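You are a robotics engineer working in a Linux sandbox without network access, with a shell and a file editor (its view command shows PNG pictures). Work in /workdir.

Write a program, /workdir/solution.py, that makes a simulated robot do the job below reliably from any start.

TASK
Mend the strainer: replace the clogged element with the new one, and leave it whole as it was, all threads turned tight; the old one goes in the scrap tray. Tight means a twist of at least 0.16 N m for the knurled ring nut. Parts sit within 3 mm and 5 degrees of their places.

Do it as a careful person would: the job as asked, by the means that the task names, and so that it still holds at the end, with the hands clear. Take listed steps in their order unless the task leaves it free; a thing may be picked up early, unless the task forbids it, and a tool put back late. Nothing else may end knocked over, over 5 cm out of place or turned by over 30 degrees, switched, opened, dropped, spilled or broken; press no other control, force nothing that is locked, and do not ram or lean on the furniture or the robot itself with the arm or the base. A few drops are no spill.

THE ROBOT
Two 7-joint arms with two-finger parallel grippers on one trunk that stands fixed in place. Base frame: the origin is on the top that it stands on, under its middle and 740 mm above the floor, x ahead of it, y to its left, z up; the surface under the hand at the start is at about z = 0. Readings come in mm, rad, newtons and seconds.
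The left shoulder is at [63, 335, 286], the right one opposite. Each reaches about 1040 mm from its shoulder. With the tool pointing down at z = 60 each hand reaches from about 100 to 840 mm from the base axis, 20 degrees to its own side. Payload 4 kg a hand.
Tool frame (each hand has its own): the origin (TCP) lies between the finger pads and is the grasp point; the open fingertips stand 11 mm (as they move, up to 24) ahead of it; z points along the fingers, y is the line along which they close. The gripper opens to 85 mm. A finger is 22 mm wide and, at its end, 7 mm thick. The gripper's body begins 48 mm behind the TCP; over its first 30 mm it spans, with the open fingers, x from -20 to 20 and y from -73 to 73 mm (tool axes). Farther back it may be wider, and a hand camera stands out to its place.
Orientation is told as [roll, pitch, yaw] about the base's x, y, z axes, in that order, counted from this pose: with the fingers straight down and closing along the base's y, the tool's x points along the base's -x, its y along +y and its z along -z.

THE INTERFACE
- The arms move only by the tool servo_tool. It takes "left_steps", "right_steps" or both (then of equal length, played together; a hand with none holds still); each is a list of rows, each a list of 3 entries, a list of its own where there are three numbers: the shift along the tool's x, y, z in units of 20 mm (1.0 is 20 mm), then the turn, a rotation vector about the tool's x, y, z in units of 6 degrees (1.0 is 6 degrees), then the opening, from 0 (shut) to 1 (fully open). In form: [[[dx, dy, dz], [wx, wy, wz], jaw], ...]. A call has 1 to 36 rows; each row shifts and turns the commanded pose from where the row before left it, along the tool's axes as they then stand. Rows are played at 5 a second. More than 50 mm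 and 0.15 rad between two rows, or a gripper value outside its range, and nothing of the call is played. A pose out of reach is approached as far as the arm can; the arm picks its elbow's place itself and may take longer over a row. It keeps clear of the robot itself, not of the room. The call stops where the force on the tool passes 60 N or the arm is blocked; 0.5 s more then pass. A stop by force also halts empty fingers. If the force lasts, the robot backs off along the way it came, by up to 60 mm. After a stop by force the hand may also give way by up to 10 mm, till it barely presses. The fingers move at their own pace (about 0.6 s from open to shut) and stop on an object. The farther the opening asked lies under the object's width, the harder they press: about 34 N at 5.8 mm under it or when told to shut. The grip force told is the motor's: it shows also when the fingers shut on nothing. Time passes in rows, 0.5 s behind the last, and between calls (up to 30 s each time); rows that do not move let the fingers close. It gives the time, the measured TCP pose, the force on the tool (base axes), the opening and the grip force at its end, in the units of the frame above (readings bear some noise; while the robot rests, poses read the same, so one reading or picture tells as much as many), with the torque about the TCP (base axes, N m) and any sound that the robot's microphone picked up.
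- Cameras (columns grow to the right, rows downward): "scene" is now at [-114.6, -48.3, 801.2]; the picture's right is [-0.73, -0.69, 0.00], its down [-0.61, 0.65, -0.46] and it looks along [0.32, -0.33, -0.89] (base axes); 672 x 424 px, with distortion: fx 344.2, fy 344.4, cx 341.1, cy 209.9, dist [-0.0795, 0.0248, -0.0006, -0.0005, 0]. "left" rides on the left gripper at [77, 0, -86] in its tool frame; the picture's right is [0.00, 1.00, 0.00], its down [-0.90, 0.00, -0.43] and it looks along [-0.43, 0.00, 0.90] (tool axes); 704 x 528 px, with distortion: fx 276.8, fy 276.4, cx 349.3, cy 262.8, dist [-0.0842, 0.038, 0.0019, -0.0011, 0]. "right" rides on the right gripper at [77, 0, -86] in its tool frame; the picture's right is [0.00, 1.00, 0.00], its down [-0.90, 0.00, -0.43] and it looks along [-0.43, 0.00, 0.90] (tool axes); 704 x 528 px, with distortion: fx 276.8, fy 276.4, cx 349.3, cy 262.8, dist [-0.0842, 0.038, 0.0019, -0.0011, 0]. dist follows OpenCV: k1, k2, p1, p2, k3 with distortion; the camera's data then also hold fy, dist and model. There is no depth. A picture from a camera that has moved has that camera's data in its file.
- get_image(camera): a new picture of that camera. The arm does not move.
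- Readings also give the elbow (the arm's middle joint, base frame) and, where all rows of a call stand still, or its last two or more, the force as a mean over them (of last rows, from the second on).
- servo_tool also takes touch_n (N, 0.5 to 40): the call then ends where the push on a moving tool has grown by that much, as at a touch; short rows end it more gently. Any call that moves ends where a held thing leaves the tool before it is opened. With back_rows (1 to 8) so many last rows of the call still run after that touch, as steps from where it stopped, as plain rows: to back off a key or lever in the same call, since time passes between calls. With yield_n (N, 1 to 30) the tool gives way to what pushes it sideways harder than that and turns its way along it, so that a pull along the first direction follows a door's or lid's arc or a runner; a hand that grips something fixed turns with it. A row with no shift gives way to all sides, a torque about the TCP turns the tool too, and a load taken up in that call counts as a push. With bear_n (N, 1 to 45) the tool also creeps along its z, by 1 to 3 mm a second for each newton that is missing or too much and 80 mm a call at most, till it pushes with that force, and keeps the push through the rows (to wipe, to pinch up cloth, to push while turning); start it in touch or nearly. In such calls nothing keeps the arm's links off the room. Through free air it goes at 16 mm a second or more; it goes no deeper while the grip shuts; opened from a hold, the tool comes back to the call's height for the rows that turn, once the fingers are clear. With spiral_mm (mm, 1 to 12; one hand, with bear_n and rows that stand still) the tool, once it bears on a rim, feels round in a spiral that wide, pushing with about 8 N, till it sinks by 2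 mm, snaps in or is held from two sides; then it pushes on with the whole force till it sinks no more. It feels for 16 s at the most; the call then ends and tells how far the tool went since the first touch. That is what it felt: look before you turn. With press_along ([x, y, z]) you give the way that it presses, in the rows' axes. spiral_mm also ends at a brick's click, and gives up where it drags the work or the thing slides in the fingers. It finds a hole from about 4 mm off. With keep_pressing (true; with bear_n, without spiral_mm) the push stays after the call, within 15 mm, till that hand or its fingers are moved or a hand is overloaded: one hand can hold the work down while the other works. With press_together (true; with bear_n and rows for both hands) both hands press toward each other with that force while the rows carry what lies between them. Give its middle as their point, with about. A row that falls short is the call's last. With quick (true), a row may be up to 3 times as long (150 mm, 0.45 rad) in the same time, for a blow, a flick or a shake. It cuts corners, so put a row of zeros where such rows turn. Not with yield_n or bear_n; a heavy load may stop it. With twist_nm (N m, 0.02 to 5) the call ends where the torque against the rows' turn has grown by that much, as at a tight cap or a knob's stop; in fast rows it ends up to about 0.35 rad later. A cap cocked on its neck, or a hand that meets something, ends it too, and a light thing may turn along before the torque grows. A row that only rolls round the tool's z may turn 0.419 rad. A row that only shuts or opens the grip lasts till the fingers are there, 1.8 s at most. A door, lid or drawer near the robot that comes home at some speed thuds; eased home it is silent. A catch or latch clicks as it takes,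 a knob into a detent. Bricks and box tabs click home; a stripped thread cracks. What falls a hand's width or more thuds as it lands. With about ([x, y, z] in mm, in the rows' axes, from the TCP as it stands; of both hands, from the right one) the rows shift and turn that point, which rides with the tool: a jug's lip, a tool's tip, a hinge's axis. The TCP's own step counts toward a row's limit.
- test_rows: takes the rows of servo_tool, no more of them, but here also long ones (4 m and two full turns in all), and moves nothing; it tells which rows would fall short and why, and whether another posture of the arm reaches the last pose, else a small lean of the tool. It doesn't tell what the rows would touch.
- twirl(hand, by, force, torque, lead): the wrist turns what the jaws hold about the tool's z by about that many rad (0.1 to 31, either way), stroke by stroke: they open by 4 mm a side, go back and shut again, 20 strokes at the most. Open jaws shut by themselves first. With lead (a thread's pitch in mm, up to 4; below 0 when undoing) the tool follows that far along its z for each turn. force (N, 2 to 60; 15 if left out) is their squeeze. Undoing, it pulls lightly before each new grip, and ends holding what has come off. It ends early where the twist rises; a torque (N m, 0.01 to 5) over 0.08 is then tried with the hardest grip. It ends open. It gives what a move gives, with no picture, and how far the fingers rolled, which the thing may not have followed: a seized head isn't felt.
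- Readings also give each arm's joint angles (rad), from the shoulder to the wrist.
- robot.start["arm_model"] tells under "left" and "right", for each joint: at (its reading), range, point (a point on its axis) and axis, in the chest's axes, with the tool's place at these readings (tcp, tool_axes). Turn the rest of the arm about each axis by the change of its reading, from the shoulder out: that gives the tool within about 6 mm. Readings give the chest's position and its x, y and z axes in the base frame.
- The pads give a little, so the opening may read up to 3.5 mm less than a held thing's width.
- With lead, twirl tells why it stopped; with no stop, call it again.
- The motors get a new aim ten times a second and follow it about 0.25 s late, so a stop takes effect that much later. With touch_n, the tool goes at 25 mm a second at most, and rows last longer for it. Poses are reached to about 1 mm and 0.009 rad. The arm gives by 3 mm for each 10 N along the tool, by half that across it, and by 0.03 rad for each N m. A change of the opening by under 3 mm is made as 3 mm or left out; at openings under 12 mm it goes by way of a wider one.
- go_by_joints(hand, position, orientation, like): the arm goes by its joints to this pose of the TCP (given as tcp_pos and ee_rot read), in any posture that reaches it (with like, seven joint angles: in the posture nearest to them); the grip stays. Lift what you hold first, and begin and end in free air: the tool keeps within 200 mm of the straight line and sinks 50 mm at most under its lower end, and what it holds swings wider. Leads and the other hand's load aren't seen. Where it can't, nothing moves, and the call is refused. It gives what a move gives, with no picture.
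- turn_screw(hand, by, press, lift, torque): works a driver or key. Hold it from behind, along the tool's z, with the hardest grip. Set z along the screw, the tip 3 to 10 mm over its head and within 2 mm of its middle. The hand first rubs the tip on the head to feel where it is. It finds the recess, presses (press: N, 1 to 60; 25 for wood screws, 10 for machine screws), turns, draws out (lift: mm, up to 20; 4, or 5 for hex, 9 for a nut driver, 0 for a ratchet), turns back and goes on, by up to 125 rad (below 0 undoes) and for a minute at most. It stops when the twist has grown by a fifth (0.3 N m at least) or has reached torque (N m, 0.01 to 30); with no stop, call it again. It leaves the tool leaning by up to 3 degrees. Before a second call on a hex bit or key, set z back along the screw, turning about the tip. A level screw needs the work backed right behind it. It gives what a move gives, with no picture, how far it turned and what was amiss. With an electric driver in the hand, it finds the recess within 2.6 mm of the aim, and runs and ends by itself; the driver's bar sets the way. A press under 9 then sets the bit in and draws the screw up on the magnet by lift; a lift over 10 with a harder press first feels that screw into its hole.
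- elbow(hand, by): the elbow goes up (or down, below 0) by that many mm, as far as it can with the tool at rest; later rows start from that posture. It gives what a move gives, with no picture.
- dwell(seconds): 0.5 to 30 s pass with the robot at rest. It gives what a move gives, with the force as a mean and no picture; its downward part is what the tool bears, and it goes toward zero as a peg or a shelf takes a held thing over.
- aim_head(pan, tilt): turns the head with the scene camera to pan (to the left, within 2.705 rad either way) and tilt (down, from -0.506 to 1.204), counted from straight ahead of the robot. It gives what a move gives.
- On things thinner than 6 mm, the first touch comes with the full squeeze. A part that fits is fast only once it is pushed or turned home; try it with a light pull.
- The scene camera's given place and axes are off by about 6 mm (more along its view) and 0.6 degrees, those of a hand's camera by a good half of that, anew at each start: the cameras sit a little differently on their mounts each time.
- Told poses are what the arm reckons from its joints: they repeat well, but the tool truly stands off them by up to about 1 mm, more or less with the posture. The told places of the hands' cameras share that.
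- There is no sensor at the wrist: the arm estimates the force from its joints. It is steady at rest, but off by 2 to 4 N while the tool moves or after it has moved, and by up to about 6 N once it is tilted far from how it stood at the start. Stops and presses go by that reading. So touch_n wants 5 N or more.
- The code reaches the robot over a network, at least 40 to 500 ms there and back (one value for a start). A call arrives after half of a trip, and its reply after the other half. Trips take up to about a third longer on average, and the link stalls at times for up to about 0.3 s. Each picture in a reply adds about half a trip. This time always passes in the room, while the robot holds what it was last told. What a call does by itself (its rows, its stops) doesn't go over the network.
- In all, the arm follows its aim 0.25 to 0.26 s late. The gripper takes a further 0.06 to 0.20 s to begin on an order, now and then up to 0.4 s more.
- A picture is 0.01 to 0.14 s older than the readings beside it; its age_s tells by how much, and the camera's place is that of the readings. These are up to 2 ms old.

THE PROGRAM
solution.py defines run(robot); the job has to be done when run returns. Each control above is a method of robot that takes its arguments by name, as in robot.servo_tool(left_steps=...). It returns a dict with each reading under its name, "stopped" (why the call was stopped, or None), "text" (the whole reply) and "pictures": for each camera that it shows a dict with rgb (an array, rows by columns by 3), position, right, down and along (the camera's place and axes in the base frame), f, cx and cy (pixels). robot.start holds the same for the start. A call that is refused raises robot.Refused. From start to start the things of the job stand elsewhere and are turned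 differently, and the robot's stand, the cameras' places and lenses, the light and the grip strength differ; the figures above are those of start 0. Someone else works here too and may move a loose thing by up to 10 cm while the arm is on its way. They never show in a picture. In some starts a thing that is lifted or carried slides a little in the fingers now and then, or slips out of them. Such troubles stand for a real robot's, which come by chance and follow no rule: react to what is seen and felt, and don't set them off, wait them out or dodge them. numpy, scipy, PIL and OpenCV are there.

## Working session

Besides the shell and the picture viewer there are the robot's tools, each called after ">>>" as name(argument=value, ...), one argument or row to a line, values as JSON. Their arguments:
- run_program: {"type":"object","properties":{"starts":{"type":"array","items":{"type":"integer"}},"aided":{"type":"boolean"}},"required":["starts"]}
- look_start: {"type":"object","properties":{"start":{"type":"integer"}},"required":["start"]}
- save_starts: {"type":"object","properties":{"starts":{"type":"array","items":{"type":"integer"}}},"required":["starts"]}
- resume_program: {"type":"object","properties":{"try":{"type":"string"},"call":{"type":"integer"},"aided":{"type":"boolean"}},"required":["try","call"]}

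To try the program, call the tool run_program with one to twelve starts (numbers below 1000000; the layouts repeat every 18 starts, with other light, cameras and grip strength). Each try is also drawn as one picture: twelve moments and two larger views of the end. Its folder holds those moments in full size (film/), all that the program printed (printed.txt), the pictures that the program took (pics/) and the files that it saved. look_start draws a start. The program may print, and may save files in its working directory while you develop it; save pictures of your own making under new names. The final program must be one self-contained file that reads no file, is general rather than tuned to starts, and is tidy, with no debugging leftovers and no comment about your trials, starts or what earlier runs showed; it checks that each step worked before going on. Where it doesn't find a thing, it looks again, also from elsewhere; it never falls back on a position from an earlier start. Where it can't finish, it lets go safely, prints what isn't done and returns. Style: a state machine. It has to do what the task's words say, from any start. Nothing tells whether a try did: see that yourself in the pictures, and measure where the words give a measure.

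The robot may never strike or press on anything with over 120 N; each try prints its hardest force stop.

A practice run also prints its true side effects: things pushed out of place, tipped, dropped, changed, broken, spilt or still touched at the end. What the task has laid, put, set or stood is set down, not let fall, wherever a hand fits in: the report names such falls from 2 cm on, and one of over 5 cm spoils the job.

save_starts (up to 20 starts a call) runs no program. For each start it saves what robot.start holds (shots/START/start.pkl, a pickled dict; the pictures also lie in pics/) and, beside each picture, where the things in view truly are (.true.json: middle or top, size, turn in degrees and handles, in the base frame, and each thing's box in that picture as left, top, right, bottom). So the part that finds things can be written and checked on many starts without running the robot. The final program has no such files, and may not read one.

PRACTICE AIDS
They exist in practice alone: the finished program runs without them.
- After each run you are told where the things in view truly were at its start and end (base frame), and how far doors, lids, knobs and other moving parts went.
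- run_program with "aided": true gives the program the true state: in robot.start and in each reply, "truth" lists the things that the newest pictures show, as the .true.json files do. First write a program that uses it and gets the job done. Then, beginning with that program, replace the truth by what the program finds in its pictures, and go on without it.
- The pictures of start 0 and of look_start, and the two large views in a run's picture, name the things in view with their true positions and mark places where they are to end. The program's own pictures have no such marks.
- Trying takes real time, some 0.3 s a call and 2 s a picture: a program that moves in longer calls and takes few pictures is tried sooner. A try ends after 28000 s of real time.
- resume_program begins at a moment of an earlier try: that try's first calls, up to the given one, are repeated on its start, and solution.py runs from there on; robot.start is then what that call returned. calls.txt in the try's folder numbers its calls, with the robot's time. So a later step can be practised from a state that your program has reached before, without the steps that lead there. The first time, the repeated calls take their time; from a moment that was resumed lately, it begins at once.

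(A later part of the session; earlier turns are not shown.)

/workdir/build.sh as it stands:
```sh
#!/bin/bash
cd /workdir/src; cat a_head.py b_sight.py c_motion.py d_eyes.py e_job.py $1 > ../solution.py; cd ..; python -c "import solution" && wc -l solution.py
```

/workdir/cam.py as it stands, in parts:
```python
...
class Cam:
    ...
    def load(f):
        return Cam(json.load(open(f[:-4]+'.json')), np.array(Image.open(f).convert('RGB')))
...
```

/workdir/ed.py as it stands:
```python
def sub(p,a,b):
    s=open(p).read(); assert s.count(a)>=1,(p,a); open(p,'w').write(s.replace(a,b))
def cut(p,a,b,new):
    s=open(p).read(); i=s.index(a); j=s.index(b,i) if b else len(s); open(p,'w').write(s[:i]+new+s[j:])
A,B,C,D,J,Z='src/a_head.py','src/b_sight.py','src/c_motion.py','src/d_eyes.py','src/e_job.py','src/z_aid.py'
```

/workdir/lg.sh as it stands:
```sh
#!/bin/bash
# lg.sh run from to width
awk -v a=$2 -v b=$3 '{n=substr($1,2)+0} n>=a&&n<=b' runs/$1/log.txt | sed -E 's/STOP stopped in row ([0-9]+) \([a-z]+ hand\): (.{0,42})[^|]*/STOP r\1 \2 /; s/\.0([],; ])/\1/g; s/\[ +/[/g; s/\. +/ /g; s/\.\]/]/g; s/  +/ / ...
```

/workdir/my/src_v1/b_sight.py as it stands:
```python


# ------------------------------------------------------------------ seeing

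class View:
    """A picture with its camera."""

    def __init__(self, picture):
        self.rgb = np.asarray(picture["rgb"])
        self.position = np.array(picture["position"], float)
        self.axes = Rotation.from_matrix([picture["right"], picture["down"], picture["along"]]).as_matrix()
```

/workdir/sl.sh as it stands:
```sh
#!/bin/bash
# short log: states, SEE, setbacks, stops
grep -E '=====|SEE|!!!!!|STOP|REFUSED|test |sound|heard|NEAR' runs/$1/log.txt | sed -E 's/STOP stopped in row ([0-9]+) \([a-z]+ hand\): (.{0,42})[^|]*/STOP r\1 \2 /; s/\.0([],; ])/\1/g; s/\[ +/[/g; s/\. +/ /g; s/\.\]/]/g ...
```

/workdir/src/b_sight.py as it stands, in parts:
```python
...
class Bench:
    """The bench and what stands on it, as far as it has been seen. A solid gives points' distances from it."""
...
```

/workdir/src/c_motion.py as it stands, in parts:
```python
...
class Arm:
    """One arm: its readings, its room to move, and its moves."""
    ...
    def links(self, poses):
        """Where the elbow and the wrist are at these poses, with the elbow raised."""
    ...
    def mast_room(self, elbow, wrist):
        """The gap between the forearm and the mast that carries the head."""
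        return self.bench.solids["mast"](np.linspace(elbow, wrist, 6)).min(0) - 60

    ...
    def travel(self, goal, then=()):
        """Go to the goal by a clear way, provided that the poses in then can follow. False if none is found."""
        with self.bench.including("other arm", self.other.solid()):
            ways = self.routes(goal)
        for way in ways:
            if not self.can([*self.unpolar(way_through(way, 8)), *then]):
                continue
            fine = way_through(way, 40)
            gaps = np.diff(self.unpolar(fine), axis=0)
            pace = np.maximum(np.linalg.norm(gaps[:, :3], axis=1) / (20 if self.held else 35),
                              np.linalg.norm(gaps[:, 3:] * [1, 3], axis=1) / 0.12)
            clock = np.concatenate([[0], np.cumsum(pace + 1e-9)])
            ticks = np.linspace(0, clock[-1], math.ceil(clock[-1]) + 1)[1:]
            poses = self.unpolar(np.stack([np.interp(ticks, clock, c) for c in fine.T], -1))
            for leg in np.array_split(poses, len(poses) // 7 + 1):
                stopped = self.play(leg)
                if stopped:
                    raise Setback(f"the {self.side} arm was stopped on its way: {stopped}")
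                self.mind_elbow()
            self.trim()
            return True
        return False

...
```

```bash
cd /workdir && cat src/d_eyes.py src/z_aid.py
```

```text
# ------------------------------------------------------------------ finding things

HALF_TURN = np.radians(np.arange(0, 180, 12))


class Scout:
    """Takes pictures, and keeps what they tell of the bench and the things on it."""

    HEAD_AIMS = [(-0.6, 1.0), (-1.2, 1.0), (0.0, 1.0), (0.6, 1.0)]

    def __init__(self, robot, bench, left, right):
        self.robot, self.bench, self.left, self.right = robot, bench, left, right
        self.offsets = {camera: np.zeros(3) for camera in robot.start["pictures"]}   # errors of the told places
        self.calibrated = set()
        self.plate = self.leaflet = self.roll = self.tray = None                     # x, y, yaw
        self.places = {}                                                             # of the loose parts
        self.viewpoints = {left: [], right: []}                                      # already looked from
        self.overviews = [self.view(camera, robot.start) for camera in self.offsets]

    def view(self, camera, reply):
        arms = np.vstack([self.left.balls(), self.right.balls()])
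        return View(reply["pictures"][camera], self.offsets[camera], arms)

    def look(self, camera):
        return self.view(camera, self.robot.get_image(camera=camera))

    def look_at(self, arm, point, square_to=None):
        """Take a hand's camera to a new place with a clear sight of the point. Returns its picture, or None."""
        poses = arm.poses_at(grid(*[np.arange(-240, 241, 60)] * 2, [180, 320]) + [*point[:2], 0], [0], Arm.TWISTS[::2])
        cameras = poses[..., :3] + tool_axes(poses) @ CAMERA_MOUNT
        x, y, z = np.einsum("...i,...ij->j...", point - cameras, tool_axes(poses))
        with self.bench.without("strainer", "plate", "tray"):
            clear = self.bench.distance(np.linspace(cameras, point, 16)[:-2]).min(0)
        framed = (-0.4 * z < x) & (x < 0.05 * z) & (abs(y) < 0.6 * z) & (clear > 15)
        penalty = np.where(framed, np.linalg.norm([x, y, z], axis=0) / 25 - np.minimum(clear, 60) / 4, np.inf)
        for viewpoint in self.viewpoints[arm]:
            penalty += 15 * np.exp(-np.linalg.norm(cameras - viewpoint, axis=-1) / 80)
        if square_to is not None:
            penalty += abs(to_local(cameras, [*point[:2], square_to])[0])
        if framed.any():
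            arm.other.rest()
            if arm.approach(poses, 10, penalty=penalty) is not None:
                self.viewpoints[arm].append(arm.position + arm.axes @ CAMERA_MOUNT)
                return self.look(arm.side)
        return None

    def search(self, see, around):
        """Take pictures from ever new places, first near this point, till see(picture) finds what it looks for."""
        unseen = self.bench.spots(30, within=1000, margin=25)
        with self.bench.without("tray"):
            unseen = unseen[self.bench.distance(unseen) > 12]
        cameras = ["left", "right", "scene"]
        for _ in range(16):
            if cameras:
                view = self.look(cameras.pop(0))
            elif len(unseen):
                crowd = (np.linalg.norm(unseen[:, None] - unseen, axis=-1) < 100).sum(1)
                target = unseen[(np.sqrt(crowd) / (100 + np.linalg.norm(unseen[:, :2] - around[:2], axis=1))).argmax()]
                arms = sorted((self.left, self.right), key=lambda arm: abs(np.linalg.norm(target[:2] - arm.base) - 450))
                view = self.look_at(arms[0], target) or self.look_at(arms[1], target)
                unseen = unseen[np.linalg.norm(unseen - target, axis=1) > (50 if view else 100)]
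            else:
                break
            if view and see(view):
                return True
            if view and len(unseen):
                probes = unseen[:, None] + [[0, 0, 0], [20, 0, 0], [-20, 0, 0], [0, 20, 0], [0, -20, 0], [0, 0, 50]]
                wood = view.sample(view.wood + view.mask(self.bench), probes)
                unseen = unseen[np.isnan(wood).any(1) | (wood[:, 0] < 0.5)]
        return False

    # The things that stay where they are.

    def fit(self, name, outline, views, places, gap, least):
        """The place of a thing, if its outline matches the pictures well enough near one of these."""
        if len(places) == 0:
            return None
        with self.bench.without(name):
            place, match = outline.fit(views, self.bench, places, gap)
        return place[:3] if match > least else None

    def survey(self, more_views=()):
        """Find the bench, the leaflet, the paper roll and the strainer in the overviews. False if one is missing."""
        views, bench = [*self.overviews, *more_views], self.bench
        middles = grid(np.arange(0, 601, 30), np.arange(-300, 301, 30), [0])
        places = [to_base(middles, (0, 0, yaw)) + [0, 0, yaw] for yaw in np.radians(np.arange(-90, 91, 3))]
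        bench.place = self.fit("wall", BENCH_OUTLINE, views, np.concatenate(places), 25, 0.25)
        if bench.place is None:
            return False
        bench.solids["wall"] = wall_solid(bench.place)
        yaws = bench.place[2] + np.radians(np.arange(-60, 61, 6))
        self.see_leaflet(views, turned(bench.spots(25, margin=90), yaws), 20)
        self.see_roll(views, bench.spots(15, margin=40), 15)
        places = turned(bench.spots(12, within=700, margin=40), bench.place[2] + np.radians([-8, 0, 8, 82, 90, 98]))
        with bench.without("strainer"):
            plate = self.fit("plate", PLATE_OUTLINE, views, places, 9, 0.25)
        if plate is not None:
            self.note_plate(plate)
        return all(place is not None for place in (self.leaflet, self.roll, self.plate))

    def see_leaflet(self, views, places, gap):
        place = self.fit("leaflet", LEAFLET_OUTLINE, views, places, gap, 0.4)
        if place is not None:
            self.leaflet, self.bench.solids["leaflet"] = place, leaflet_solid(place)

    def see_roll(self, views, places, gap):
        place = self.fit("roll", ROLL_OUTLINE, views, places, gap, 0.4)
        if place is not None:
            self.roll, self.bench.solids["roll"] = place, post_solid(place, ROLL_RADIUS, ROLL_HEIGHT)

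    def see_tray(self, view):
        spots = view.showing(view.red / 0.4, self.bench.spots(15, margin=40), 15)
        place = self.fit("tray", TRAY_OUTLINE, [view], turned(spots, HALF_TURN), 10, 0.55)
        if place is not None:
            self.tray, self.bench.solids["tray"] = place, tray_solid(place)
        return place is not None

    def note_plate(self, place):
        self.plate, self.bench.solids["plate"] = place, union(post_solid(place, 76, 10), post_solid(place, 56, 42))
        self.note_top(DOME.seat + DOME.height)

    def note_top(self, top):
        body, upper_part = post_solid(self.plate, BODY_RADIUS, SPIGOT_TOP), post_solid(self.plate, DOME.width / 2, top)
        self.top, self.bench.solids["strainer"] = top, union(body, upper_part)

    def plate_in(self, view, close=True):
        """Where the strainer's plate seems to be in this picture: its middle (x, y, lift) and its yaw."""
        places = turned(self.bench.spots(4, self.plate, 36), self.plate[2] + np.array([-0.05, 0, 0.05]))
        with self.bench.without("plate", None if close else "strainer"):
            place, match = PLATE_OUTLINE.fit([view], self.bench, places, 4 if close else 6, with_lift=close)
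        if match < 0.35:
            raise Setback("the strainer's plate is not to be made out")
        return place[[0, 1, 3]], place[2]

    def locate_plate(self, views):
        """From left-hand pictures at several yaws: the plate's true place, and the error of the camera's."""
        seen, yaws = zip(*[self.plate_in(view) for view in views])
        rows = np.vstack([np.column_stack([np.eye(3)[:, :2], -view.axes.T]) for view in views])
        solution = np.linalg.lstsq(rows, np.concatenate(seen), rcond=None)[0]
        if (abs((rows @ solution).reshape(-1, 3) - seen) > [2.5, 2.5, 5]).any():
            raise Setback("the pictures of the strainer do not agree")
        self.offsets["left"] += solution[2:]
        self.calibrated.add("left")
        self.note_plate(np.array([*solution[:2], np.mean(yaws)]))

    def calibrate(self, camera, view):
        """Correct a camera's place so that it sees the plate where it is, then refit the tall things."""
        seen = self.plate_in(view, close=camera != "scene")[0]
        self.offsets[camera] += view.axes @ ([*self.plate[:2], 0] - seen)
        self.calibrated.add(camera)
        self.overviews.append(view)
        views = [view for view in self.overviews if any(view.offset is self.offsets[name] for name in self.calibrated)]
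        yaws = self.leaflet[2] + np.array([-0.03, 0, 0.03])
        self.see_leaflet(views, turned(self.bench.spots(8, self.leaflet, 32), yaws), 8)
        self.see_roll(views, self.bench.spots(8, self.roll, 32), 8)

    def ready(self, arm):
        """Give an arm room to work, and have its camera calibrated."""
        arm.other.rest()
        if arm.side not in self.calibrated:
            view = self.look_at(arm, self.plate * [1, 1, 0])
            if view is None:
                raise Setback(f"the {arm.side} hand's camera gets no sight of the strainer")
            self.calibrate(arm.side, view)

    # The loose parts.

    def note(self, part, place):
        """Record where a loose part is, or (None) that it is not known to be on the bench."""
        self.places.pop(part, None)
        self.bench.solids.pop(part.label, None)
        if place is not None:
            self.places[part] = place
            size = (part.radius, part.height) if place.lie is None else (part.height / 2 + 4, 2 * part.radius)
            self.bench.solids[part.label] = post_solid(place.xy, *size)

    def see_part(self, part, view, around=(0, 0), within=800):
        """Look for a part on the bench in this picture, and record its place if it is there."""
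        twin = {NEW: OLD, OLD: NEW}.get(part)
        with self.bench.without(part.label):
            spot, match = STANDING[part].fit([view], self.bench, self.bench.spots(5, around, within), 4)
            is_twin = twin in self.places and STANDING[twin].fit([view], self.bench, spot[None, :3], 4)[1] > match + 0.1
        if part in LYING and match < 0.65:
            spots = view.showing(PLEATS[part](view), self.bench.spots(7, around, within), 20)
            place = self.fit(part.label, LYING[part], [view], turned(spots, HALF_TURN), 4, max(match + 0.3, 0.8))
            if place is not None:
                self.note(part, Place(place[:2], place[2]))
                return True
        if match < 0.48:
            return False
        self.note(twin if is_twin else part, Place(spot[:2], None))
        return not is_twin

    def inspect(self, arm, part):
        """Look at a lying element from its side, where its knob stands out. Returns its place, or None."""
        xy, lie = self.places[part]
        view = self.look_at(arm, np.array([*xy, 2 * part.radius + 15]), square_to=lie)
        self.note(part, None)
        if view and self.see_part(part, view, xy, 150) and self.places[part].lie is not None:
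            xy, lie = self.places[part]
            knobs = to_base(grid([28, 29, 30], [-1, 1], [part.radius]), [(*xy, lie), (*xy, lie + math.pi)])
            self.note(part, Place(xy, lie + math.pi * view.sample(view.light, knobs).mean(1).argmin()))
            return self.places[part]
        return None

    def find(self, part, around):
        if part not in self.places and not self.search(lambda view: self.see_part(part, view), around):
            raise Setback(f"the {part.label} is nowhere to be seen")
        return self.places[part]

    def watch(self):
        """Follow up the loose parts that have been moved since they were last seen."""
        view = self.look("scene")
        for part, place in list(self.places.items()):
            if self.see_part(part, view, place.xy, 130) and np.linalg.norm(self.places[part].xy - place.xy) < 15:
                self.note(part, place)

    def tray_is_filled(self, view):
        floor = to_base(grid(np.arange(-54, 55, 4), np.arange(-34, 35, 4), [TRAY_FLOOR + 10]), self.tray)
        with self.bench.without("tray", OLD.label):
            red = view.sample(view.red + view.mask(self.bench), floor[None])
        return (red < 0.45).mean() > 0.04




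# ---- development only: a log
import json, pickle, time, traceback
np.set_printoptions(precision=1, suppress=True, linewidth=170)
NAMES = {NEW: 'new element', OLD: 'clogged element', DOME: 'knurled ring nut'}
class Log:
    def __init__(s, robot):
        s.job = None; s.r = robot; s.start = robot.start; s.Refused = robot.Refused; s.n = 0; s.clock = 0; s.truth = {}; s.now = {}; s.last = robot.start; s.f = open('log.txt', 'w'); s.views = []
        for t in robot.start.get('truth', []): s.truth[t['name']] = t
    def say(s, *a):
        print(f'#{s.n} [{s.clock:.0f}]', *a, file=s.f, flush=True)
    def __getattr__(s, name):
        def call(**kw):
            s.n += 1
            try: r = getattr(s.r, name)(**kw)
            except s.Refused as e:
                s.say(name, 'REFUSED', e); raise
            s.clock = r.get('clock', s.clock)
            for l in r.get('text', '').split('\n'):
                if ('leant' in l or 'hardest' in l or 'stops so far' in l) and l not in s.now: s.now[l] = 1; s.say('SEE LEAN', l)
            for t in r.get('truth', []): s.truth[t['name']] = t
            tr = '; '.join(f"{t['name'][:3]} {np.array(t['centre'])} y{t['yaw']:.0f} t{t['tilt']}" for t in r.get('truth', []) if t['name'][:3] in ('new', 'cle', 'knu', 'clo'))
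            if name == 'servo_tool':
                s.last = r
                h = 'left' if 'left_steps' in kw else 'right'; rows = kw[h + '_steps']
                o = {k: v for k, v in kw.items() if 'steps' not in k}
                gap = ''
                if s.job:
                    arm = getattr(s.job, h); el = np.array(r[h + '_elbow']); ax = Rotation.from_euler("xyz", r[h + '_ee_rot']).as_matrix() * [-1, 1, -1]
                    wr = np.array(r[h + '_tcp_pos']) - HAND_LENGTH * ax[:, 2]
                    P = np.vstack([np.linspace([*arm.base, SHOULDER_Z], el, 9), np.linspace(el, wr, 9)])
                    g = {k: f(P).min() - 48 for k, f in s.job.bench.solids.items() if k in ('leaflet', 'roll', 'wall')}
                    g['mast'] = arm.mast_room(el, wr) + 5
                    gap = ' '.join(f'NEAR {k} {v:.0f}' for k, v in g.items() if v < 30) + f' as{to_local(el, [*arm.base, arm.bearing(wr)])[1]:.0f}'
                s.say(h[0].upper() + gap, len(rows), o or '', r[h + '_tcp_pos'], r[h + '_ee_rot'], 'F', r[h + '_wrist_force'], 'Tz', r[h + '_ft_torque'][2], 'w', r[h + '_grip_width'], 'g', r[h + '_grasp_force'], 'q3', r[h + '_joint angles'][2], 'STOP ' + r['stopped'][:110] if r['stopped'] else '', [l for l in r['text'].split('\n') if 'sound' in l.lower() or 'heard' in l.lower() or 'since' in l] or '', '|', tr if tr != s.now.get('tr') else ''); s.now['tr'] = tr
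            elif name == 'test_rows':
                if 'every row is in reach' not in r['text']: s.say('test', r['text'][:200].replace('\n', ' '))
            elif name == 'get_image':
                s.say('pic', kw['camera'], '|', tr if tr != s.now.get('tr') else ''); s.now['tr'] = tr
                s.views.append(dict(n=s.n, camera=kw['camera'], truth=r.get('truth'), known=dict(s.truth), state={k: v for k, v in s.last.items() if k not in ('pictures', 'truth', 'text')}))
                pickle.dump(s.views, open('views.pkl', 'wb'))
            elif name == 'elbow': h = kw['hand']; s.say('SEE elbow', h, s.last[h + '_elbow'], '->', r[h + '_elbow'], r[h + '_tcp_pos'], r[h + '_ee_rot'], r['stopped'])
            else: s.say(name, kw)
            return r
        return call
def _spy(cls, name, show):
    f = getattr(cls, name)
    def g(self, *a, **k):
        r = f(self, *a, **k); LOG.say('SEE', name, show(self, r, *a)); return r
    setattr(cls, name, g)
def _off(place, name):
    t = LOG.truth.get(name)
    if place is None or t is None: return place
    return f"{np.array(place[:2])} err {np.array(place[:2]) - (t.get('centre') or t['top'])[:2]}" + (f" yaw {(math.degrees(place[2]) - t['yaw'] + 90) % 180 - 90:.1f}" if len(place) > 2 else '')
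_fit = Outline.fit
MATCH = []
def _fit2(self, *a, **k):
    r = _fit(self, *a, **k); MATCH.append(round(float(r[1]), 2)); return r
Outline.fit = _fit2
def _m():
    m = MATCH[:]; MATCH.clear(); return m
_fixed = lambda s, r, *a: f"{r} {_m()} plate {_off(s.plate, 'knurled ring nut')} leaf {_off(s.leaflet, 'strainer leaflet')} roll {_off(s.roll, 'shop paper roll')} {s.offsets[a[0]] if a and isinstance(a[0], str) else s.offsets['left']}"
_spy(Scout, 'survey', _fixed); _spy(Scout, 'calibrate', _fixed)
_spy(Scout, 'see_tray', lambda s, r, *a: f"{r} {_m()} {_off(s.tray, 'scrap')}")
_spy(Scout, 'tray_is_filled', lambda s, r, *a: r)
_spy(Scout, 'see_part', lambda s, r, *a: f"{a[0].label} {r} {_m()} " + (f"{_off(s.places[a[0]].xy, NAMES[a[0]])} lie {s.places[a[0]].lie}" if r else ''))
_spy(Job, 'feel_top', lambda s, r: round(r, 1)); _spy(Job, 'bears_twist', lambda s, r, *y: f'{r} undone {s.undone:.1f}')
_spy(Arm, 'sweep', lambda s, r: np.array(r))
for _s in State:
    def _wrap(f, name):
        def g(self):
            t = time.process_time(); LOG.say('=====', name)
            try: return f(self)
            except Exception as e: LOG.say('!!!!!', repr(e)); raise
            finally: LOG.say('----- cpu', round(time.process_time() - t, 1))
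        return g
    if _s is not State.DONE: setattr(Job, _s.name.lower(), _wrap(getattr(Job, _s.name.lower()), _s.name))
def run(robot):
    global LOG
    LOG = Log(robot)
    LOG.job = Job(LOG); LOG.job.run()
    import resource; LOG.say('SEE memory MB', resource.getrusage(resource.RUSAGE_SELF).ru_maxrss // 1024)
```

```bash
cd /workdir && ./build.sh z_aid.py && timeout 500 python t_route.py 2>&1 | tail -8 | cut -c1-200
```

```text
1560 solution.py
10 goal [ 698.7 -231.4   97.     1.8    0. ] 62 ['31/25 z123', '37/25 z127', '26/19 z201', '33/17 z97'] 2.1s
11 goal [ 694.7 -256.4   97.     1.8    0. ] 69 ['30/30 z113', '35/32 z115', '33/26 z120', '33/26 z176'] 1.3s
12 goal [ 847.7 -443.2   97.     3.2    0.3] 36 ['32/28 z115', '35/27 z116', '29/25 z119', '32/27 z122'] 0.8s
13 goal [ 809.2 -363.6   97.     0.2   -0.2] 73 ['32/30 z114', '33/25 z118', '28/28 z116', '33/23 z126'] 1.3s
14 goal [ 787.3 -249.3   97.     2.8    0.2] 104 ['61/25 z110', '55/27 z121', '57/29 z113', '26/26 z127'] 0.2s
15 goal [ 779.7 -225.4   97.     3.3    0.2] 61 ['36/32 z115', '29/27 z121', '31/21 z114', '30/26 z124'] 1.2s
16 goal [ 793.7 -409.4   97.     3.3    0.2] 32 ['32/27 z116', '32/27 z120', '25/25 z122', '28/21 z186'] 1.3s
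17 goal [ 613.6 -415.8   97.     1.5    0. ] 39 ['28/28 z240', '20/20 z295', '21/21 z258', '16/16 z321'] 1.9s
```

>>> run_program(
  starts=[125,17,10],
  aided=true,
)

```text
start 125: the program ran to its end; ended at 1472 s after 869 calls; force stops 0; side effects: none; picture: runs/043_start125/film.png
truly, at the start (base frame, mm): clear strainer dome middle [62.0, -221.0, 89.0], turned -45.0 degrees; knurled ring nut middle [62.0, -221.0, 57.0], turned -45.0 degrees; clogged element middle [62.0, -221.0, 90.0], turned -45.0 degrees; scrap top [628.0, -405.0, 4.0], turned 37.0 degrees; shop paper roll middle [402.0, -616.0, 115.0], turned 49.0 degrees; strainer leaflet middle [354.0, -245.0, 133.0], turned -37.0 degrees; scrap tray middle [628.0, -405.0, 15.0], turned 37.0 degrees
truly, at the end (base frame, mm): new element middle [62.0, -220.0, 90.0], turned 166.0 degrees; clear strainer dome middle [62.0, -221.0, 89.0], turned -51.0 degrees; knurled ring nut middle [62.0, -221.0, 57.0], turned 18.0 degrees; clogged element middle [626.0, -404.0, 31.0], turned -65.0 degrees
Setback while trying to take off the dome and the ring nut: the dome has left the left hand.
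Setback while trying to put the clogged element in the scrap tray: the clogged element has left the right hand.
The strainer is mended, and the clogged element is in the scrap tray.

start 17: the program ran to its end; ended at 1436 s after 849 calls; force stops 0; side effects: none; picture: runs/043_start17/film.png
truly, at the start (base frame, mm): clear strainer dome middle [62.0, -221.0, 89.0], turned -45.0 degrees; knurled ring nut middle [62.0, -221.0, 57.0], turned -45.0 degrees; clogged element middle [62.0, -221.0, 90.0], turned -45.0 degrees; scrap top [628.0, -405.0, 4.0], turned 37.0 degrees; shop paper roll middle [402.0, -617.0, 115.0], turned 49.0 degrees; strainer leaflet middle [354.0, -245.0, 133.0], turned -37.0 degrees; scrap tray middle [628.0, -405.0, 15.0], turned 37.0 degrees
truly, at the end (base frame, mm): new element middle [62.0, -221.0, 90.0], turned 137.0 degrees; clear strainer dome middle [62.0, -221.0, 89.0], turned -45.0 degrees; knurled ring nut middle [62.0, -221.0, 57.0], turned 18.0 degrees; clogged element middle [625.0, -403.0, 31.0], turned -48.0 degrees
Setback while trying to take off the dome and the ring nut: the fingers have not got the dome.
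Setback while trying to put the clogged element in the scrap tray: the clogged element has left the right hand.
The strainer is mended, and the clogged element is in the scrap tray.

start 10: the program ran to its end; ended at 737 s after 440 calls; force stops 0; side effects: none; picture: runs/043_start10/film.png
truly, at the start (base frame, mm): new element middle [184.0, -173.0, 27.0], turned -89.0 degrees; clear strainer dome middle [62.0, -150.0, 89.0], turned -45.0 degrees; knurled ring nut middle [62.0, -150.0, 57.0], turned -45.0 degrees; clogged element middle [62.0, -150.0, 90.0], turned -45.0 degrees; scrap top [708.0, -215.0, 4.0], turned 59.0 degrees; shop paper roll middle [402.0, -546.0, 115.0], turned 49.0 degrees; strainer leaflet middle [404.0, -68.0, 133.0], turned -60.0 degrees
truly, at the end (base frame, mm): new element middle [62.0, -150.0, 90.0], turned -102.0 degrees; clear strainer dome middle [62.0, -150.0, 89.0], turned -45.0 degrees; knurled ring nut middle [62.0, -150.0, 57.0], turned -116.0 degrees; clogged element middle [704.0, -218.0, 19.0], turned -163.0 degrees; strainer leaflet middle [404.0, -68.0, 133.0], turned -60.0 degrees
Setback while trying to take out the clogged element: the clogged element has left the left hand.
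The strainer is mended, and the clogged element is in the scrap tray.
```

```bash
cd /workdir && for r in 043_start125 043_start17 043_start10; do echo "== $r"; ./sl.sh $r 190 | grep -E 'LEAN|NEAR|sweep|!!!|=====|STOP|test' | grep -v 'touch_n' | awk '{k=$3 $4; if (k!=p) print; p=k}' | head -40; done
```

```text
== 043_start125
#0 [0] ===== SURVEY
#23 [47] ===== LOCATE
#59 [103] ===== UNSCREW
#72 [131] SEE sweep [-1.7 -0.6]
#347 [586] ===== LIFT_DOME
#350 [588] test left hand would fall short: row 34 (row 34: the arm would meet the other arm; short by 54 mm and 0.017 rad; another posture of the arm reaches the last pose)
#362 [605] LNEAR mast 13 as-90 6 [60.5, -220, 163.9] [-0.002, -0.004, -2.057] F [0.9, -0.1, -0.1] Tz -0.09 w 70 g 0 q3 0.637 | 
#368 [616] L as-39 9 [60.4, -220.3, 160.7] [0.002, 0.002, -2.059] F [1.2, -0.7, 1.7] Tz -0.02 w 13.9 g 2.4 q3 0.297 STOP r5 the held thing left the tool; the commande 
#368 [616] !!!!! Setback('the dome has left the left hand')
#378 [629] ===== LIFT_DOME
#396 [660] ===== PULL_OLD
#415 [694] ===== FIT_NEW
#499 [844] ===== FIT_DOME
#531 [893] ===== TIGHTEN
#544 [914] SEE sweep [-1.7 -0.6]
#693 [1194] L as45 11 {'twist_nm': 0.3} [61.8, -220, 78.2] [0.003, -0.058, -0.993] F [3.3, 2.1, 1.5] Tz 0.16 w 57.6 g 18.6 q3 -0.227 STOP r6 the torque grew by the amount asked; the c 
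#761 [1314] L as95 11 {'twist_nm': 0.3} [61.9, -221.3, 77.4] [0.007, -0.063, -1.721] F [1.9, -1.7, 2.1] Tz -0.11 w 58 g 19 q3 -0.515 STOP r11 the torque grew by the amount asked; the c 
#793 [1354] ===== FIND_TRAY
#810 [1374] ===== SCRAP_OLD
#829 [1412] R as-18 6 [497.8, -78.8, 117.6] [-0.002, 0.302, -3.117] F [-2.3, -0.4, 1.8] Tz 0.02 w 0 g 26.6 q3 -0.084 STOP r6 the held thing left the tool; the commande 
#829 [1412] !!!!! Setback('the clogged element has left the right hand')
#832 [1417] ===== SCRAP_OLD
#864 [1461] ===== CLEAR
== 043_start17
#0 [0] ===== SURVEY
#13 [33] ===== LOCATE
#25 [53] LNEAR mast 28 as-93 6 [85.2, -205.4, 169.8] [0, -0.002, -2.498] F [1, 0.9, 1.4] Tz 0.04 w 85.1 g 0.1 q3 0.661 | 
#38 [70] ===== UNSCREW
#48 [90] SEE sweep [-1.7 -0.6]
#322 [536] ===== LIFT_DOME
#328 [541] !!!!! Setback('the fingers have not got the dome')
#328 [541] ===== LIFT_DOME
#331 [542] test left hand would fall short: row 34 (row 34: the arm would meet the other arm; short by 55 mm and 0.017 rad; another posture of the arm reaches the last pose)
#343 [560] LNEAR mast 27 as-74 6 [61.7, -221, 162] [-0.002, 0, -2.067] F [-0.1, -0.2, -0.3] Tz 0.13 w 70 g 0.2 q3 0.534 | 
#358 [588] ===== PULL_OLD
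#377 [623] ===== FIT_NEW
#457 [759] ===== FIT_DOME
#488 [805] ===== TIGHTEN
#501 [826] SEE sweep [-1.7 -0.6]
#705 [1211] L as40 11 {'twist_nm': 0.3} [61.8, -220.9, 78.4] [0.003, -0.059, -0.871] F [0.8, 1.7, 1.7] Tz -0.17 w 57.8 g 18.9 q3 -0.197 STOP r4 the torque grew by the amount asked; the c 
#737 [1250] ===== FIND_TRAY
#754 [1272] ===== SCRAP_OLD
#772 [1305] R as-143 7 [366.3, 8.8, 92.9] [-0.006, 0.277, -1.37] F [-0.8, 2.1, 1] Tz -0.18 w 0 g 24.9 q3 -0.784 STOP r4 the held thing left the tool; the commande 
#772 [1305] !!!!! Setback('the clogged element has left the right hand')
#775 [1311] ===== SCRAP_OLD
#844 [1427] ===== CLEAR
== 043_start10
#0 [0] ===== SURVEY
#9 [15] ===== LOCATE
#35 [60] ===== UNSCREW
#42 [73] SEE sweep [-1.2 1.8]
#156 [276] ===== LIFT_DOME
#173 [304] ===== PULL_OLD
#186 [321] L as51 5 [198, -129.1, 120.3] [-0.003, -0.052, 0.906] F [-1.3, -0.6, 2] Tz 0.14 w 0 g 32 q3 -0.283 STOP r4 the held thing left the tool; the commande 
#186 [321] !!!!! Setback('the clogged element has left the left hand')
#189 [326] ===== PULL_OLD
#191 [326] ===== FIT_NEW
#218 [366] ===== FIT_DOME
#247 [409] ===== TIGHTEN
#254 [416] SEE sweep [-1.2 1.8]
#313 [539] L as146 15 {'twist_nm': 0.3} [62.1, -149.9, 77.9] [0.002, 0, -1.225] F [2.3, -0.6, 1.1] Tz 0.2 w 58.1 g 18.9 q3 -0.778 STOP r15 the torque grew by the amount asked; the c 
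#345 [589] L as46 15 {'twist_nm': 0.3} [62.4, -149.4, 77.9] [-0.002, 0.002, 0.927] F [0.5, 0, 1.3] Tz -0.08 w 58.1 g 19.2 q3 -0.234 STOP r6 the torque grew by the amount asked; the c 
#377 [626] ===== FIND_TRAY
#404 [670] ===== SCRAP_OLD
#434 [725] ===== CLEAR
```

```bash
cd /workdir && ./lg.sh 043_start125 343 366 210; echo; ./lg.sh 043_start17 316 346 210
```

```text
#343 [580] L as52 1 [61.2, -220.1, 82.2] [-0.005, -0.059, -0.607] F [2, 0.5, 0.3] Tz 0.04 w 57.6 g 33.2 q3 -0.269 | new [169 -436 27] y125 t0; cle [62 -220 89] y-45 t0; knu [61 -220 70] y16 t1; clo [62 -221 90]
#344 [581] L as52 1 [61.3, -220.5, 78.6] [-0.005, -0.063, -0.606] F [4.4, -0.3, 0.6] Tz 0.01 w 57.6 g 32.6 q3 -0.265 | new [169 -436 27] y125 t0; cle [62 -221 89] y-45 t0; knu [62 -221 66] y17 t1; clo [62 -221 
#345 [582] L as52 1 [60.5, -220.5, 78.8] [-0.005, -0.063, -0.606] F [0.9, -1.1, -0.4] Tz 0.02 w 70 g 0 q3 -0.265 | new [169 -436 27] y125 t0; cle [62 -221 89] y-45 t0; knu [62 -221 66] y18 t0; clo [62 -221 90] 
#346 [584] L as77 5 [61, -220.9, 79] [-0.004, -0.063, -1.075] F [1.2, -0.6, 0.4] Tz -0.1 w 70 g 0 q3 -0.41 | 
#347 [586] L as74 6 [61.2, -220.3, 158.9] [-0.003, -0.063, -1.073] F [0, -1, 0] Tz 0.03 w 70 g 0 q3 -0.445 | 
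#347 [586] ----- cpu 1.5
#347 [586] ===== LIFT_DOME
#348 [586] pic scene | 
#348 [586] SEE see_part new element False [0.04] 
#349 [588] L as74 1 [60.7, -220.5, 158.6] [-0.003, -0.063, -1.073] F [0.1, -1, -0.1] Tz 0.01 w 70 g 0.1 q3 -0.445 | 
#350 [588] test left hand would fall short: row 34 (row 34: the arm would meet the other arm; short by 54 mm and 0.017 rad; another posture of the arm reaches the last pose)
#351 [588] test left hand would fall short: row 34 (row 34: the arm would meet the other arm; short by 48 mm and 0 rad; another posture of the arm reaches the last pose)
#352 [588] test left hand would fall short: row 33, 34 (row 33: the arm would meet the other arm; short by 3 mm and 0 rad; another posture of the arm reaches the last pose)
#353 [588] test left hand would fall short: row 31, 32, 33, 34 (row 31: the arm would meet the other arm; short by 3 mm and 0 rad; another posture of the arm reaches the last pose)
#355 [592] L as42 7 [67.4, -161.6, 207.5] [0, -0.014, -0.253] F [0.8, -0.6, 2.3] Tz 0 w 70 g 0.1 q3 -0.265 | 
#356 [594] L as18 7 [67.7, -133.4, 216.6] [0, -0.023, 0.57] F [0.7, -0.6, 2.1] Tz 0.04 w 70 g 0.1 q3 -0.101 | 
#357 [596] L as-6 7 [64.1, -122.2, 201.7] [0.004, -0.073, 1.386] F [0.9, -0.9, 1.8] Tz -0.04 w 70 g 0.1 q3 0.096 | 
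#358 [598] L as-28 6 [68.1, -128.5, 201.1] [-0.002, -0.059, 2.098] F [0.2, -1.8, 0.3] Tz -0.06 w 70 g 0.1 q3 0.262 | 
#359 [600] L as-52 6 [72.3, -136, 199.3] [0.004, -0.047, 2.807] F [1.1, -0.4, 0.4] Tz 0.03 w 70 g 0.2 q3 0.44 | 
#360 [602] L as-78 6 [66.8, -178, 181.5] [0, -0.024, -2.77] F [0.8, -0.1, 1.2] Tz -0.06 w 70 g 0 q3 0.586 | 
#361 [603] SEE elbow left [-11.9, 95.1, 626.9] -> [3.9, 96.9, 632] [66.9, -178, 181.7] [0, -0.025, -2.772] None
#362 [605] LNEAR mast 13 as-90 6 [60.5, -220, 163.9] [-0.002, -0.004, -2.057] F [0.9, -0.1, -0.1] Tz -0.09 w 70 g 0 q3 0.637 | 
#363 [607] SEE elbow left [-29.1, 57, 592.9] -> [23.1, 62, 607.8] [60.5, -220.2, 163.7] [-0.002, -0.004, -2.059] None
#364 [608] L as-38 1 [60.5, -220, 163.5] [-0.002, -0.004, -2.059] F [1.2, 0.3, 1.1] Tz -0.06 w 70 g 0 q3 0.295 | 
#365 [611] L as-39 11 {'touch_n': 12} [61.3, -219.9, 108] [-0.004, -0.004, -2.059] F [1.1, -0.2, 0.2] Tz 0.12 w 70 g 0.1 q3 0.279 | 
#366 [613] L as-40 1 [61.6, -220.4, 108.1] [-0.002, -0.002, -2.057] F [1.9, -0.2, 0.4] Tz 0.03 w 43.9 g 32.8 q3 0.281 | new [169 -436 27] y125 t0; cle [62 -221 89] y-45 t1; knu [62 -221 66] y18 t0; clo [62 -221

#316 [527] L as105 1 [61.8, -220.5, 78.7] [0.002, -0.06, -1.742] F [1.6, 0.9, -1.4] Tz 0.01 w 57.8 g 32.9 q3 -0.565 | cle [62 -221 89] y-45 t0; knu [62 -221 66] y-47 t0; clo [62 -221 90] y-45 t0
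#317 [530] L as62 11 [61.1, -220.6, 78.7] [0.002, -0.059, -0.608] F [0.8, 1.8, -0.1] Tz 0.02 w 57.8 g 33.1 q3 -0.325 | cle [62 -221 89] y-45 t0; knu [62 -221 66] y18 t0; clo [62 -221 90] y-45 t0
#318 [531] L as62 1 [60.8, -221.4, 82.2] [0.002, -0.059, -0.609] F [1, 0.6, -0.7] Tz -0.05 w 57.8 g 33.1 q3 -0.328 | cle [62 -221 89] y-45 t0; knu [61 -221 69] y18 t0; clo [62 -221 90] y-45 t0
#319 [532] L as62 1 [61.2, -220.7, 78.5] [0.002, -0.059, -0.609] F [1.4, 0.7, 1.9] Tz 0.06 w 57.8 g 32.7 q3 -0.326 | cle [62 -221 89] y-45 t0; knu [62 -221 66] y18 t0; clo [62 -221 90] y-45 t0
#320 [533] L as63 1 [60.4, -220.8, 78.7] [0.002, -0.061, -0.609] F [0.8, 0, 0.6] Tz 0.02 w 70 g 0.1 q3 -0.326 | 
#321 [534] L as83 5 [60.5, -221, 78.7] [0.002, -0.061, -1.077] F [-0.6, -0.3, -0.1] Tz -0.01 w 70 g 0.1 q3 -0.442 | 
#322 [536] L as82 6 [60.8, -220.4, 158.4] [0.002, -0.061, -1.075] F [-0.1, -0.1, -2.3] Tz 0 w 70 g 0 q3 -0.503 | 
#322 [536] ----- cpu 1.6
#322 [536] ===== LIFT_DOME
#323 [536] pic scene | 
#323 [536] SEE see_part new element False [0.03] 
#324 [538] L as82 1 [60.8, -220.4, 158.3] [0.002, -0.061, -1.075] F [-0.2, -0.1, -2.1] Tz 0 w 70 g 0 q3 -0.503 | 
#326 [539] L as84 2 [60.2, -220.1, 162.1] [-0.004, -0.01, -1.074] F [-1.6, -0.5, -2.1] Tz 0.04 w 70 g 0.2 q3 -0.518 | 
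#327 [540] L as84 1 [60.4, -220.2, 162] [-0.002, -0.01, -1.074] F [-1.7, -0.6, -2] Tz 0.04 w 70 g 0 q3 -0.518 | 
#328 [541] L as84 11 {'touch_n': 12} [60.4, -220.2, 162] [-0.002, -0.01, -1.074] F [-1.5, -0.7, -1.9] Tz 0.04 w 70 g 0 q3 -0.518 | 
#328 [541] !!!!! Setback('the fingers have not got the dome')
#328 [541] ----- cpu 0.3
#328 [541] ===== LIFT_DOME
#329 [541] pic scene | 
#329 [541] SEE see_part new element False [0.03] 
#330 [542] L as84 1 [60.4, -220.2, 162] [-0.002, -0.01, -1.074] F [-1.6, -0.6, -2] Tz 0.04 w 70 g 0 q3 -0.518 | 
#331 [542] test left hand would fall short: row 34 (row 34: the arm would meet the other arm; short by 55 mm and 0.017 rad; another posture of the arm reaches the last pose)
#332 [542] test left hand would fall short: row 34 (row 34: the arm would meet the other arm; short by 54 mm and 0 rad; no clear posture reaches the last pose from here; it does with the tool turned by [-0.122,
#333 [542] test left hand would fall short: row 10, 33, 34 (row 10: the arm would meet the other arm; short by 7 mm and 0.017 rad; another posture of the arm reaches the last pose)
#334 [542] test left hand would fall short: row 34 (row 34: the arm would meet the other arm; short by 46 mm and 0 rad; another posture of the arm reaches the last pose)
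#336 [546] L as48 7 [75.5, -155.8, 203.5] [-0.002, -0.072, -0.265] F [-1, 0.5, -0.8] Tz -0.03 w 70 g 0.1 q3 -0.312 | 
#337 [548] L as19 7 [78, -127.9, 215.9] [0.002, -0.1, 0.553] F [0.2, 1.2, 0.4] Tz -0.04 w 70 g 0.1 q3 -0.108 | 
#338 [550] L as-0 7 [73.2, -123.1, 211.1] [0.002, -0.106, 1.387] F [1.3, 0.4, 2.1] Tz -0.03 w 70 g 0 q3 0.047 | 
#339 [552] L as-21 6 [74, -124.3, 208.5] [-0.001, -0.108, 2.107] F [-0.1, 1.4, 0.7] Tz -0.02 w 70 g 0.1 q3 0.206 | 
#340 [554] L as-43 6 [73.1, -135.2, 201.7] [0, -0.094, 2.815] F [0.1, -0.3, 0] Tz -0.02 w 70 g 0 q3 0.372 | 
#341 [557] L as-73 6 [67.6, -178.3, 182.3] [-0.003, -0.043, -2.767] F [0.8, -1.1, 1.1] Tz 0 w 70 g 0 q3 0.553 | 
#342 [558] SEE elbow left [-3.9, 95, 628.8] -> [22.8, 99.9, 636] [67.8, -178.1, 182.3] [-0.002, -0.043, -2.767] None
#343 [560] LNEAR mast 27 as-74 6 [61.7, -221, 162] [-0.002, 0, -2.067] F [-0.1, -0.2, -0.3] Tz 0.13 w 70 g 0.2 q3 0.534 | 
#344 [561] SEE elbow left [-13, 57, 597] -> [2.1, 58.9, 601.9] [61.2, -221, 162.7] [-0.003, -0.002, -2.07] None
#345 [562] L as-59 1 [61.2, -220.9, 162.3] [-0.003, 0, -2.07] F [-0.1, 0.3, -0.4] Tz -0.02 w 70 g 0 q3 0.433 | 
#346 [565] L as-61 11 {'touch_n': 12} [61.3, -220.7, 107.4] [-0.002, 0.007, -2.059] F [-0.8, -0.5, 1.6] Tz 0.02 w 70 g 0.1 q3 0.415 | 
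```

```bash
cd /workdir && python - <<'E'
from ed import *
sub(C, """            for leg in np.array_split(poses, len(poses) // 7 + 1):
""", """            rows_a_leg = 3 if self.mast_room(*self.links(poses)).min() < 70 else 7
            for leg in np.array_split(poses, len(poses) // rows_a_leg + 1):
""")
E
./build.sh z_aid.py; grep -n '"mast"' src/b_sight.py; python - <<'E'
import pickle, numpy as np, solution as S, json
class R: pass
for st in (17,10,8,11,6,9,13,0):
    r=R(); r.start=pickle.load(open(f'shots/{st}/start.pkl','rb')); r.Refused=Exception
    b=S.Bench(); a=S.Arm(r,'left',b)
    import glob
    xy=None
    for f in glob.glob(f'shots/{st}/**/*.true.json', recursive=True):
        d=json.load(open(f)); d=d if isinstance(d,list) else d.get('things',d)
        for t in d:
            if t['name'].startswith('knu'): xy=t['centre'][:2]
    if xy is None: print(st,'none'); continue
    print(st, xy, [round(float(a.mast_room(*a.links(np.array([*xy,z,0,0.]))))) for z in (78,160)])
E
```

```text
1561 solution.py
53:        self.solids = {"mast": rod_solid((-5, 0, 100), (-160, 0, 780), 30),
17 [62.0, -221.0] [74, 82]
10 [62.0, -150.0] [70, 79]
8 [98.0, -115.0] [92, 102]
11 [98.0, -185.0] [98, 103]
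6 [133.0, -221.0] [118, 122]
9 [168.0, -256.0] [131, 136]
13 [168.0, -185.0] [141, 146]
0 [168.0, -185.0] [141, 146]
```

```bash
cd /workdir && sed -i 's/self.mast_room(\*self.links(poses)).min() < 70 else 7/self.mast_room(*self.links(poses)).min() < 110 else 7/' src/c_motion.py && ./build.sh z_aid.py
```

```text
1561 solution.py
```

>>> run_program(
  starts=[8,11,6,9,35],
  aided=true,
)

```text
start 8: the program ran to its end; ended at 774 s after 489 calls; force stops 0; side effects: none; picture: runs/044_start8/film.png
truly, at the start (base frame, mm): new element middle [49.0, -216.0, 27.0], turned -174.0 degrees; clear strainer dome middle [98.0, -115.0, 89.0], turned -45.0 degrees; knurled ring nut middle [98.0, -115.0, 57.0], turned -45.0 degrees; clogged element middle [98.0, -115.0, 90.0], turned -45.0 degrees; shop paper roll middle [437.0, -510.0, 115.0], turned 49.0 degrees; strainer leaflet middle [433.0, -131.0, 133.0], turned -56.0 degrees; scrap tray middle [771.0, -254.0, 15.0], turned 38.0 degrees
truly, at the end (base frame, mm): new element middle [97.0, -115.0, 90.0], turned -169.0 degrees; clear strainer dome middle [97.0, -114.0, 89.0], turned -48.0 degrees; knurled ring nut middle [98.0, -115.0, 57.0], turned -117.0 degrees; clogged element middle [770.0, -255.0, 31.0], turned -32.0 degrees; scrap top [771.0, -254.0, 4.0], turned 38.0 degrees; strainer leaflet middle [433.0, -131.0, 133.0], turned -56.0 degrees
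The strainer is mended, and the clogged element is in the scrap tray.

start 11: the program ran to its end; ended at 814 s after 513 calls; force stops 0; side effects: none; picture: runs/044_start11/film.png
truly, at the start (base frame, mm): new element middle [229.0, -333.0, 27.0], turned 158.0 degrees; clear strainer dome middle [98.0, -185.0, 89.0], turned -45.0 degrees; knurled ring nut middle [98.0, -185.0, 57.0], turned -45.0 degrees; clogged element middle [98.0, -185.0, 90.0], turned -45.0 degrees; scrap top [704.0, -241.0, 4.0], turned 59.0 degrees; shop paper roll middle [437.0, -581.0, 115.0], turned 49.0 degrees; strainer leaflet middle [410.0, -82.0, 133.0], turned -39.0 degrees; scrap tray middle [704.0, -241.0, 15.0], turned 59.0 degrees
truly, at the end (base frame, mm): new element middle [98.0, -186.0, 90.0], turned 147.0 degrees; clear strainer dome middle [98.0, -186.0, 89.0], turned -44.0 degrees; knurled ring nut middle [98.0, -185.0, 57.0], turned 48.0 degrees; clogged element middle [703.0, -239.0, 31.0], turned 1.0 degrees; scrap top [704.0, -241.0, 4.0], turned 59.0 degrees; strainer leaflet middle [410.0, -82.0, 133.0], turned -39.0 degrees
The strainer is mended, and the clogged element is in the scrap tray.

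start 6: the program ran to its end; ended at 914 s after 482 calls; force stops 0; side effects: none; picture: runs/044_start6/film.png
truly, at the start (base frame, mm): new element middle [393.0, -430.0, 27.0], turned 164.0 degrees; clear strainer dome middle [133.0, -221.0, 89.0], turned -45.0 degrees; knurled ring nut middle [133.0, -221.0, 57.0], turned -45.0 degrees; clogged element middle [133.0, -221.0, 90.0], turned -45.0 degrees; scrap top [678.0, -371.0, 4.0], turned 65.0 degrees; shop paper roll middle [473.0, -616.0, 115.0], turned 49.0 degrees; strainer leaflet middle [396.0, -86.0, 133.0], turned -63.0 degrees; scrap tray middle [678.0, -371.0, 15.0], turned 65.0 degrees
truly, at the end (base frame, mm): new element middle [133.0, -221.0, 90.0], turned -111.0 degrees; clear strainer dome middle [133.0, -221.0, 89.0], turned -43.0 degrees; knurled ring nut middle [133.0, -221.0, 57.0], turned 78.0 degrees; clogged element middle [678.0, -371.0, 31.0], turned -106.0 degrees; scrap top [678.0, -371.0, 4.0], turned 65.0 degrees; strainer leaflet middle [396.0, -86.0, 133.0], turned -63.0 degrees
The strainer is mended, and the clogged element is in the scrap tray.

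start 9: the program ran to its end; ended at 680 s after 420 calls; force stops 0; side effects: none; picture: runs/044_start9/film.png
truly, at the start (base frame, mm): new element middle [311.0, -409.0, 27.0], turned -66.0 degrees; clear strainer dome middle [168.0, -256.0, 89.0], turned -45.0 degrees; knurled ring nut middle [168.0, -256.0, 57.0], turned -45.0 degrees; clogged element middle [168.0, -256.0, 90.0], turned -45.0 degrees; scrap top [845.0, -404.0, 4.0], turned 69.0 degrees; shop paper roll middle [508.0, -652.0, 115.0], turned 49.0 degrees; strainer leaflet middle [480.0, -285.0, 133.0], turned -38.0 degrees
truly, at the end (base frame, mm): new element middle [168.0, -256.0, 90.0], turned 76.0 degrees; clear strainer dome middle [168.0, -256.0, 89.0], turned -48.0 degrees; knurled ring nut middle [168.0, -256.0, 57.0], turned 64.0 degrees; clogged element middle [845.0, -404.0, 31.0], turned -81.0 degrees
The strainer is mended, and the clogged element is in the scrap tray.

start 35: the program ran to its end; ended at 1403 s after 893 calls; force stops 0; side effects: none; picture: runs/044_start35/film.png
truly, at the start (base frame, mm): clear strainer dome middle [62.0, -221.0, 89.0], turned -45.0 degrees; knurled ring nut middle [62.0, -221.0, 57.0], turned -45.0 degrees; clogged element middle [62.0, -221.0, 90.0], turned -45.0 degrees; scrap top [628.0, -405.0, 4.0], turned 37.0 degrees; shop paper roll middle [402.0, -617.0, 115.0], turned 49.0 degrees; strainer leaflet middle [354.0, -245.0, 133.0], turned -37.0 degrees; scrap tray middle [628.0, -405.0, 15.0], turned 37.0 degrees
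truly, at the end (base frame, mm): new element middle [63.0, -221.0, 90.0], turned -110.0 degrees; clear strainer dome middle [62.0, -221.0, 89.0], turned -45.0 degrees; knurled ring nut middle [62.0, -221.0, 57.0], turned 21.0 degrees; clogged element middle [627.0, -400.0, 31.0], turned -101.0 degrees; scrap top [628.0, -405.0, 4.0], turned 37.0 degrees
The strainer is mended, and the clogged element is in the scrap tray.
```

```bash
cd /workdir && for r in 044_start8 044_start11 044_start6 044_start9 044_start35; do echo "== $r"; ./sl.sh $r 150 | grep -E 'LEAN|NEAR|sweep|!!!|bears_twist|sound|heard' | head -14; done
```

```text
== 044_start8
#60 [86] SEE sweep [-1.2 1.9]
#291 [448] SEE sweep [-1.2 1.8]
#343 [540] SEE bears_twist False undone 24.6
#387 [623] SEE bears_twist False undone 8.3
#406 [650] SEE bears_twist True undone 5.3
#420 [667] SEE bears_twist True undone 5.3
== 044_start11
#64 [95] SEE sweep [2 4.5]
#302 [469] SEE sweep [2 4.5]
#370 [590] SEE bears_twist False undone 17.6
#426 [685] SEE bears_twist True undone 2.2
#440 [701] SEE bears_twist True undone 2.2
== 044_start6
#48 [94] SEE sweep [1.9 4.6]
#294 [541] SEE sweep [1.9 4.6]
#318 [585] SEE bears_twist False undone 35.0
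#357 [661] SEE bears_twist False undone 23.6
#416 [803] SEE bears_twist True undone 1.3
#430 [821] SEE bears_twist True undone 1.3
== 044_start9
#42 [64] SEE sweep [1.6 4.6]
#286 [445] SEE sweep [1.6 4.6]
#358 [594] SEE bears_twist True undone 0.0
#365 [602] SEE bears_twist True undone 0.0
== 044_start35
#89 [134] SEE sweep [-1.7 -0.6]
#600 [904] SEE sweep [-1.7 -0.6]
#813 [1280] SEE bears_twist True undone -0.0
#821 [1290] SEE bears_twist True undone -0.0
```

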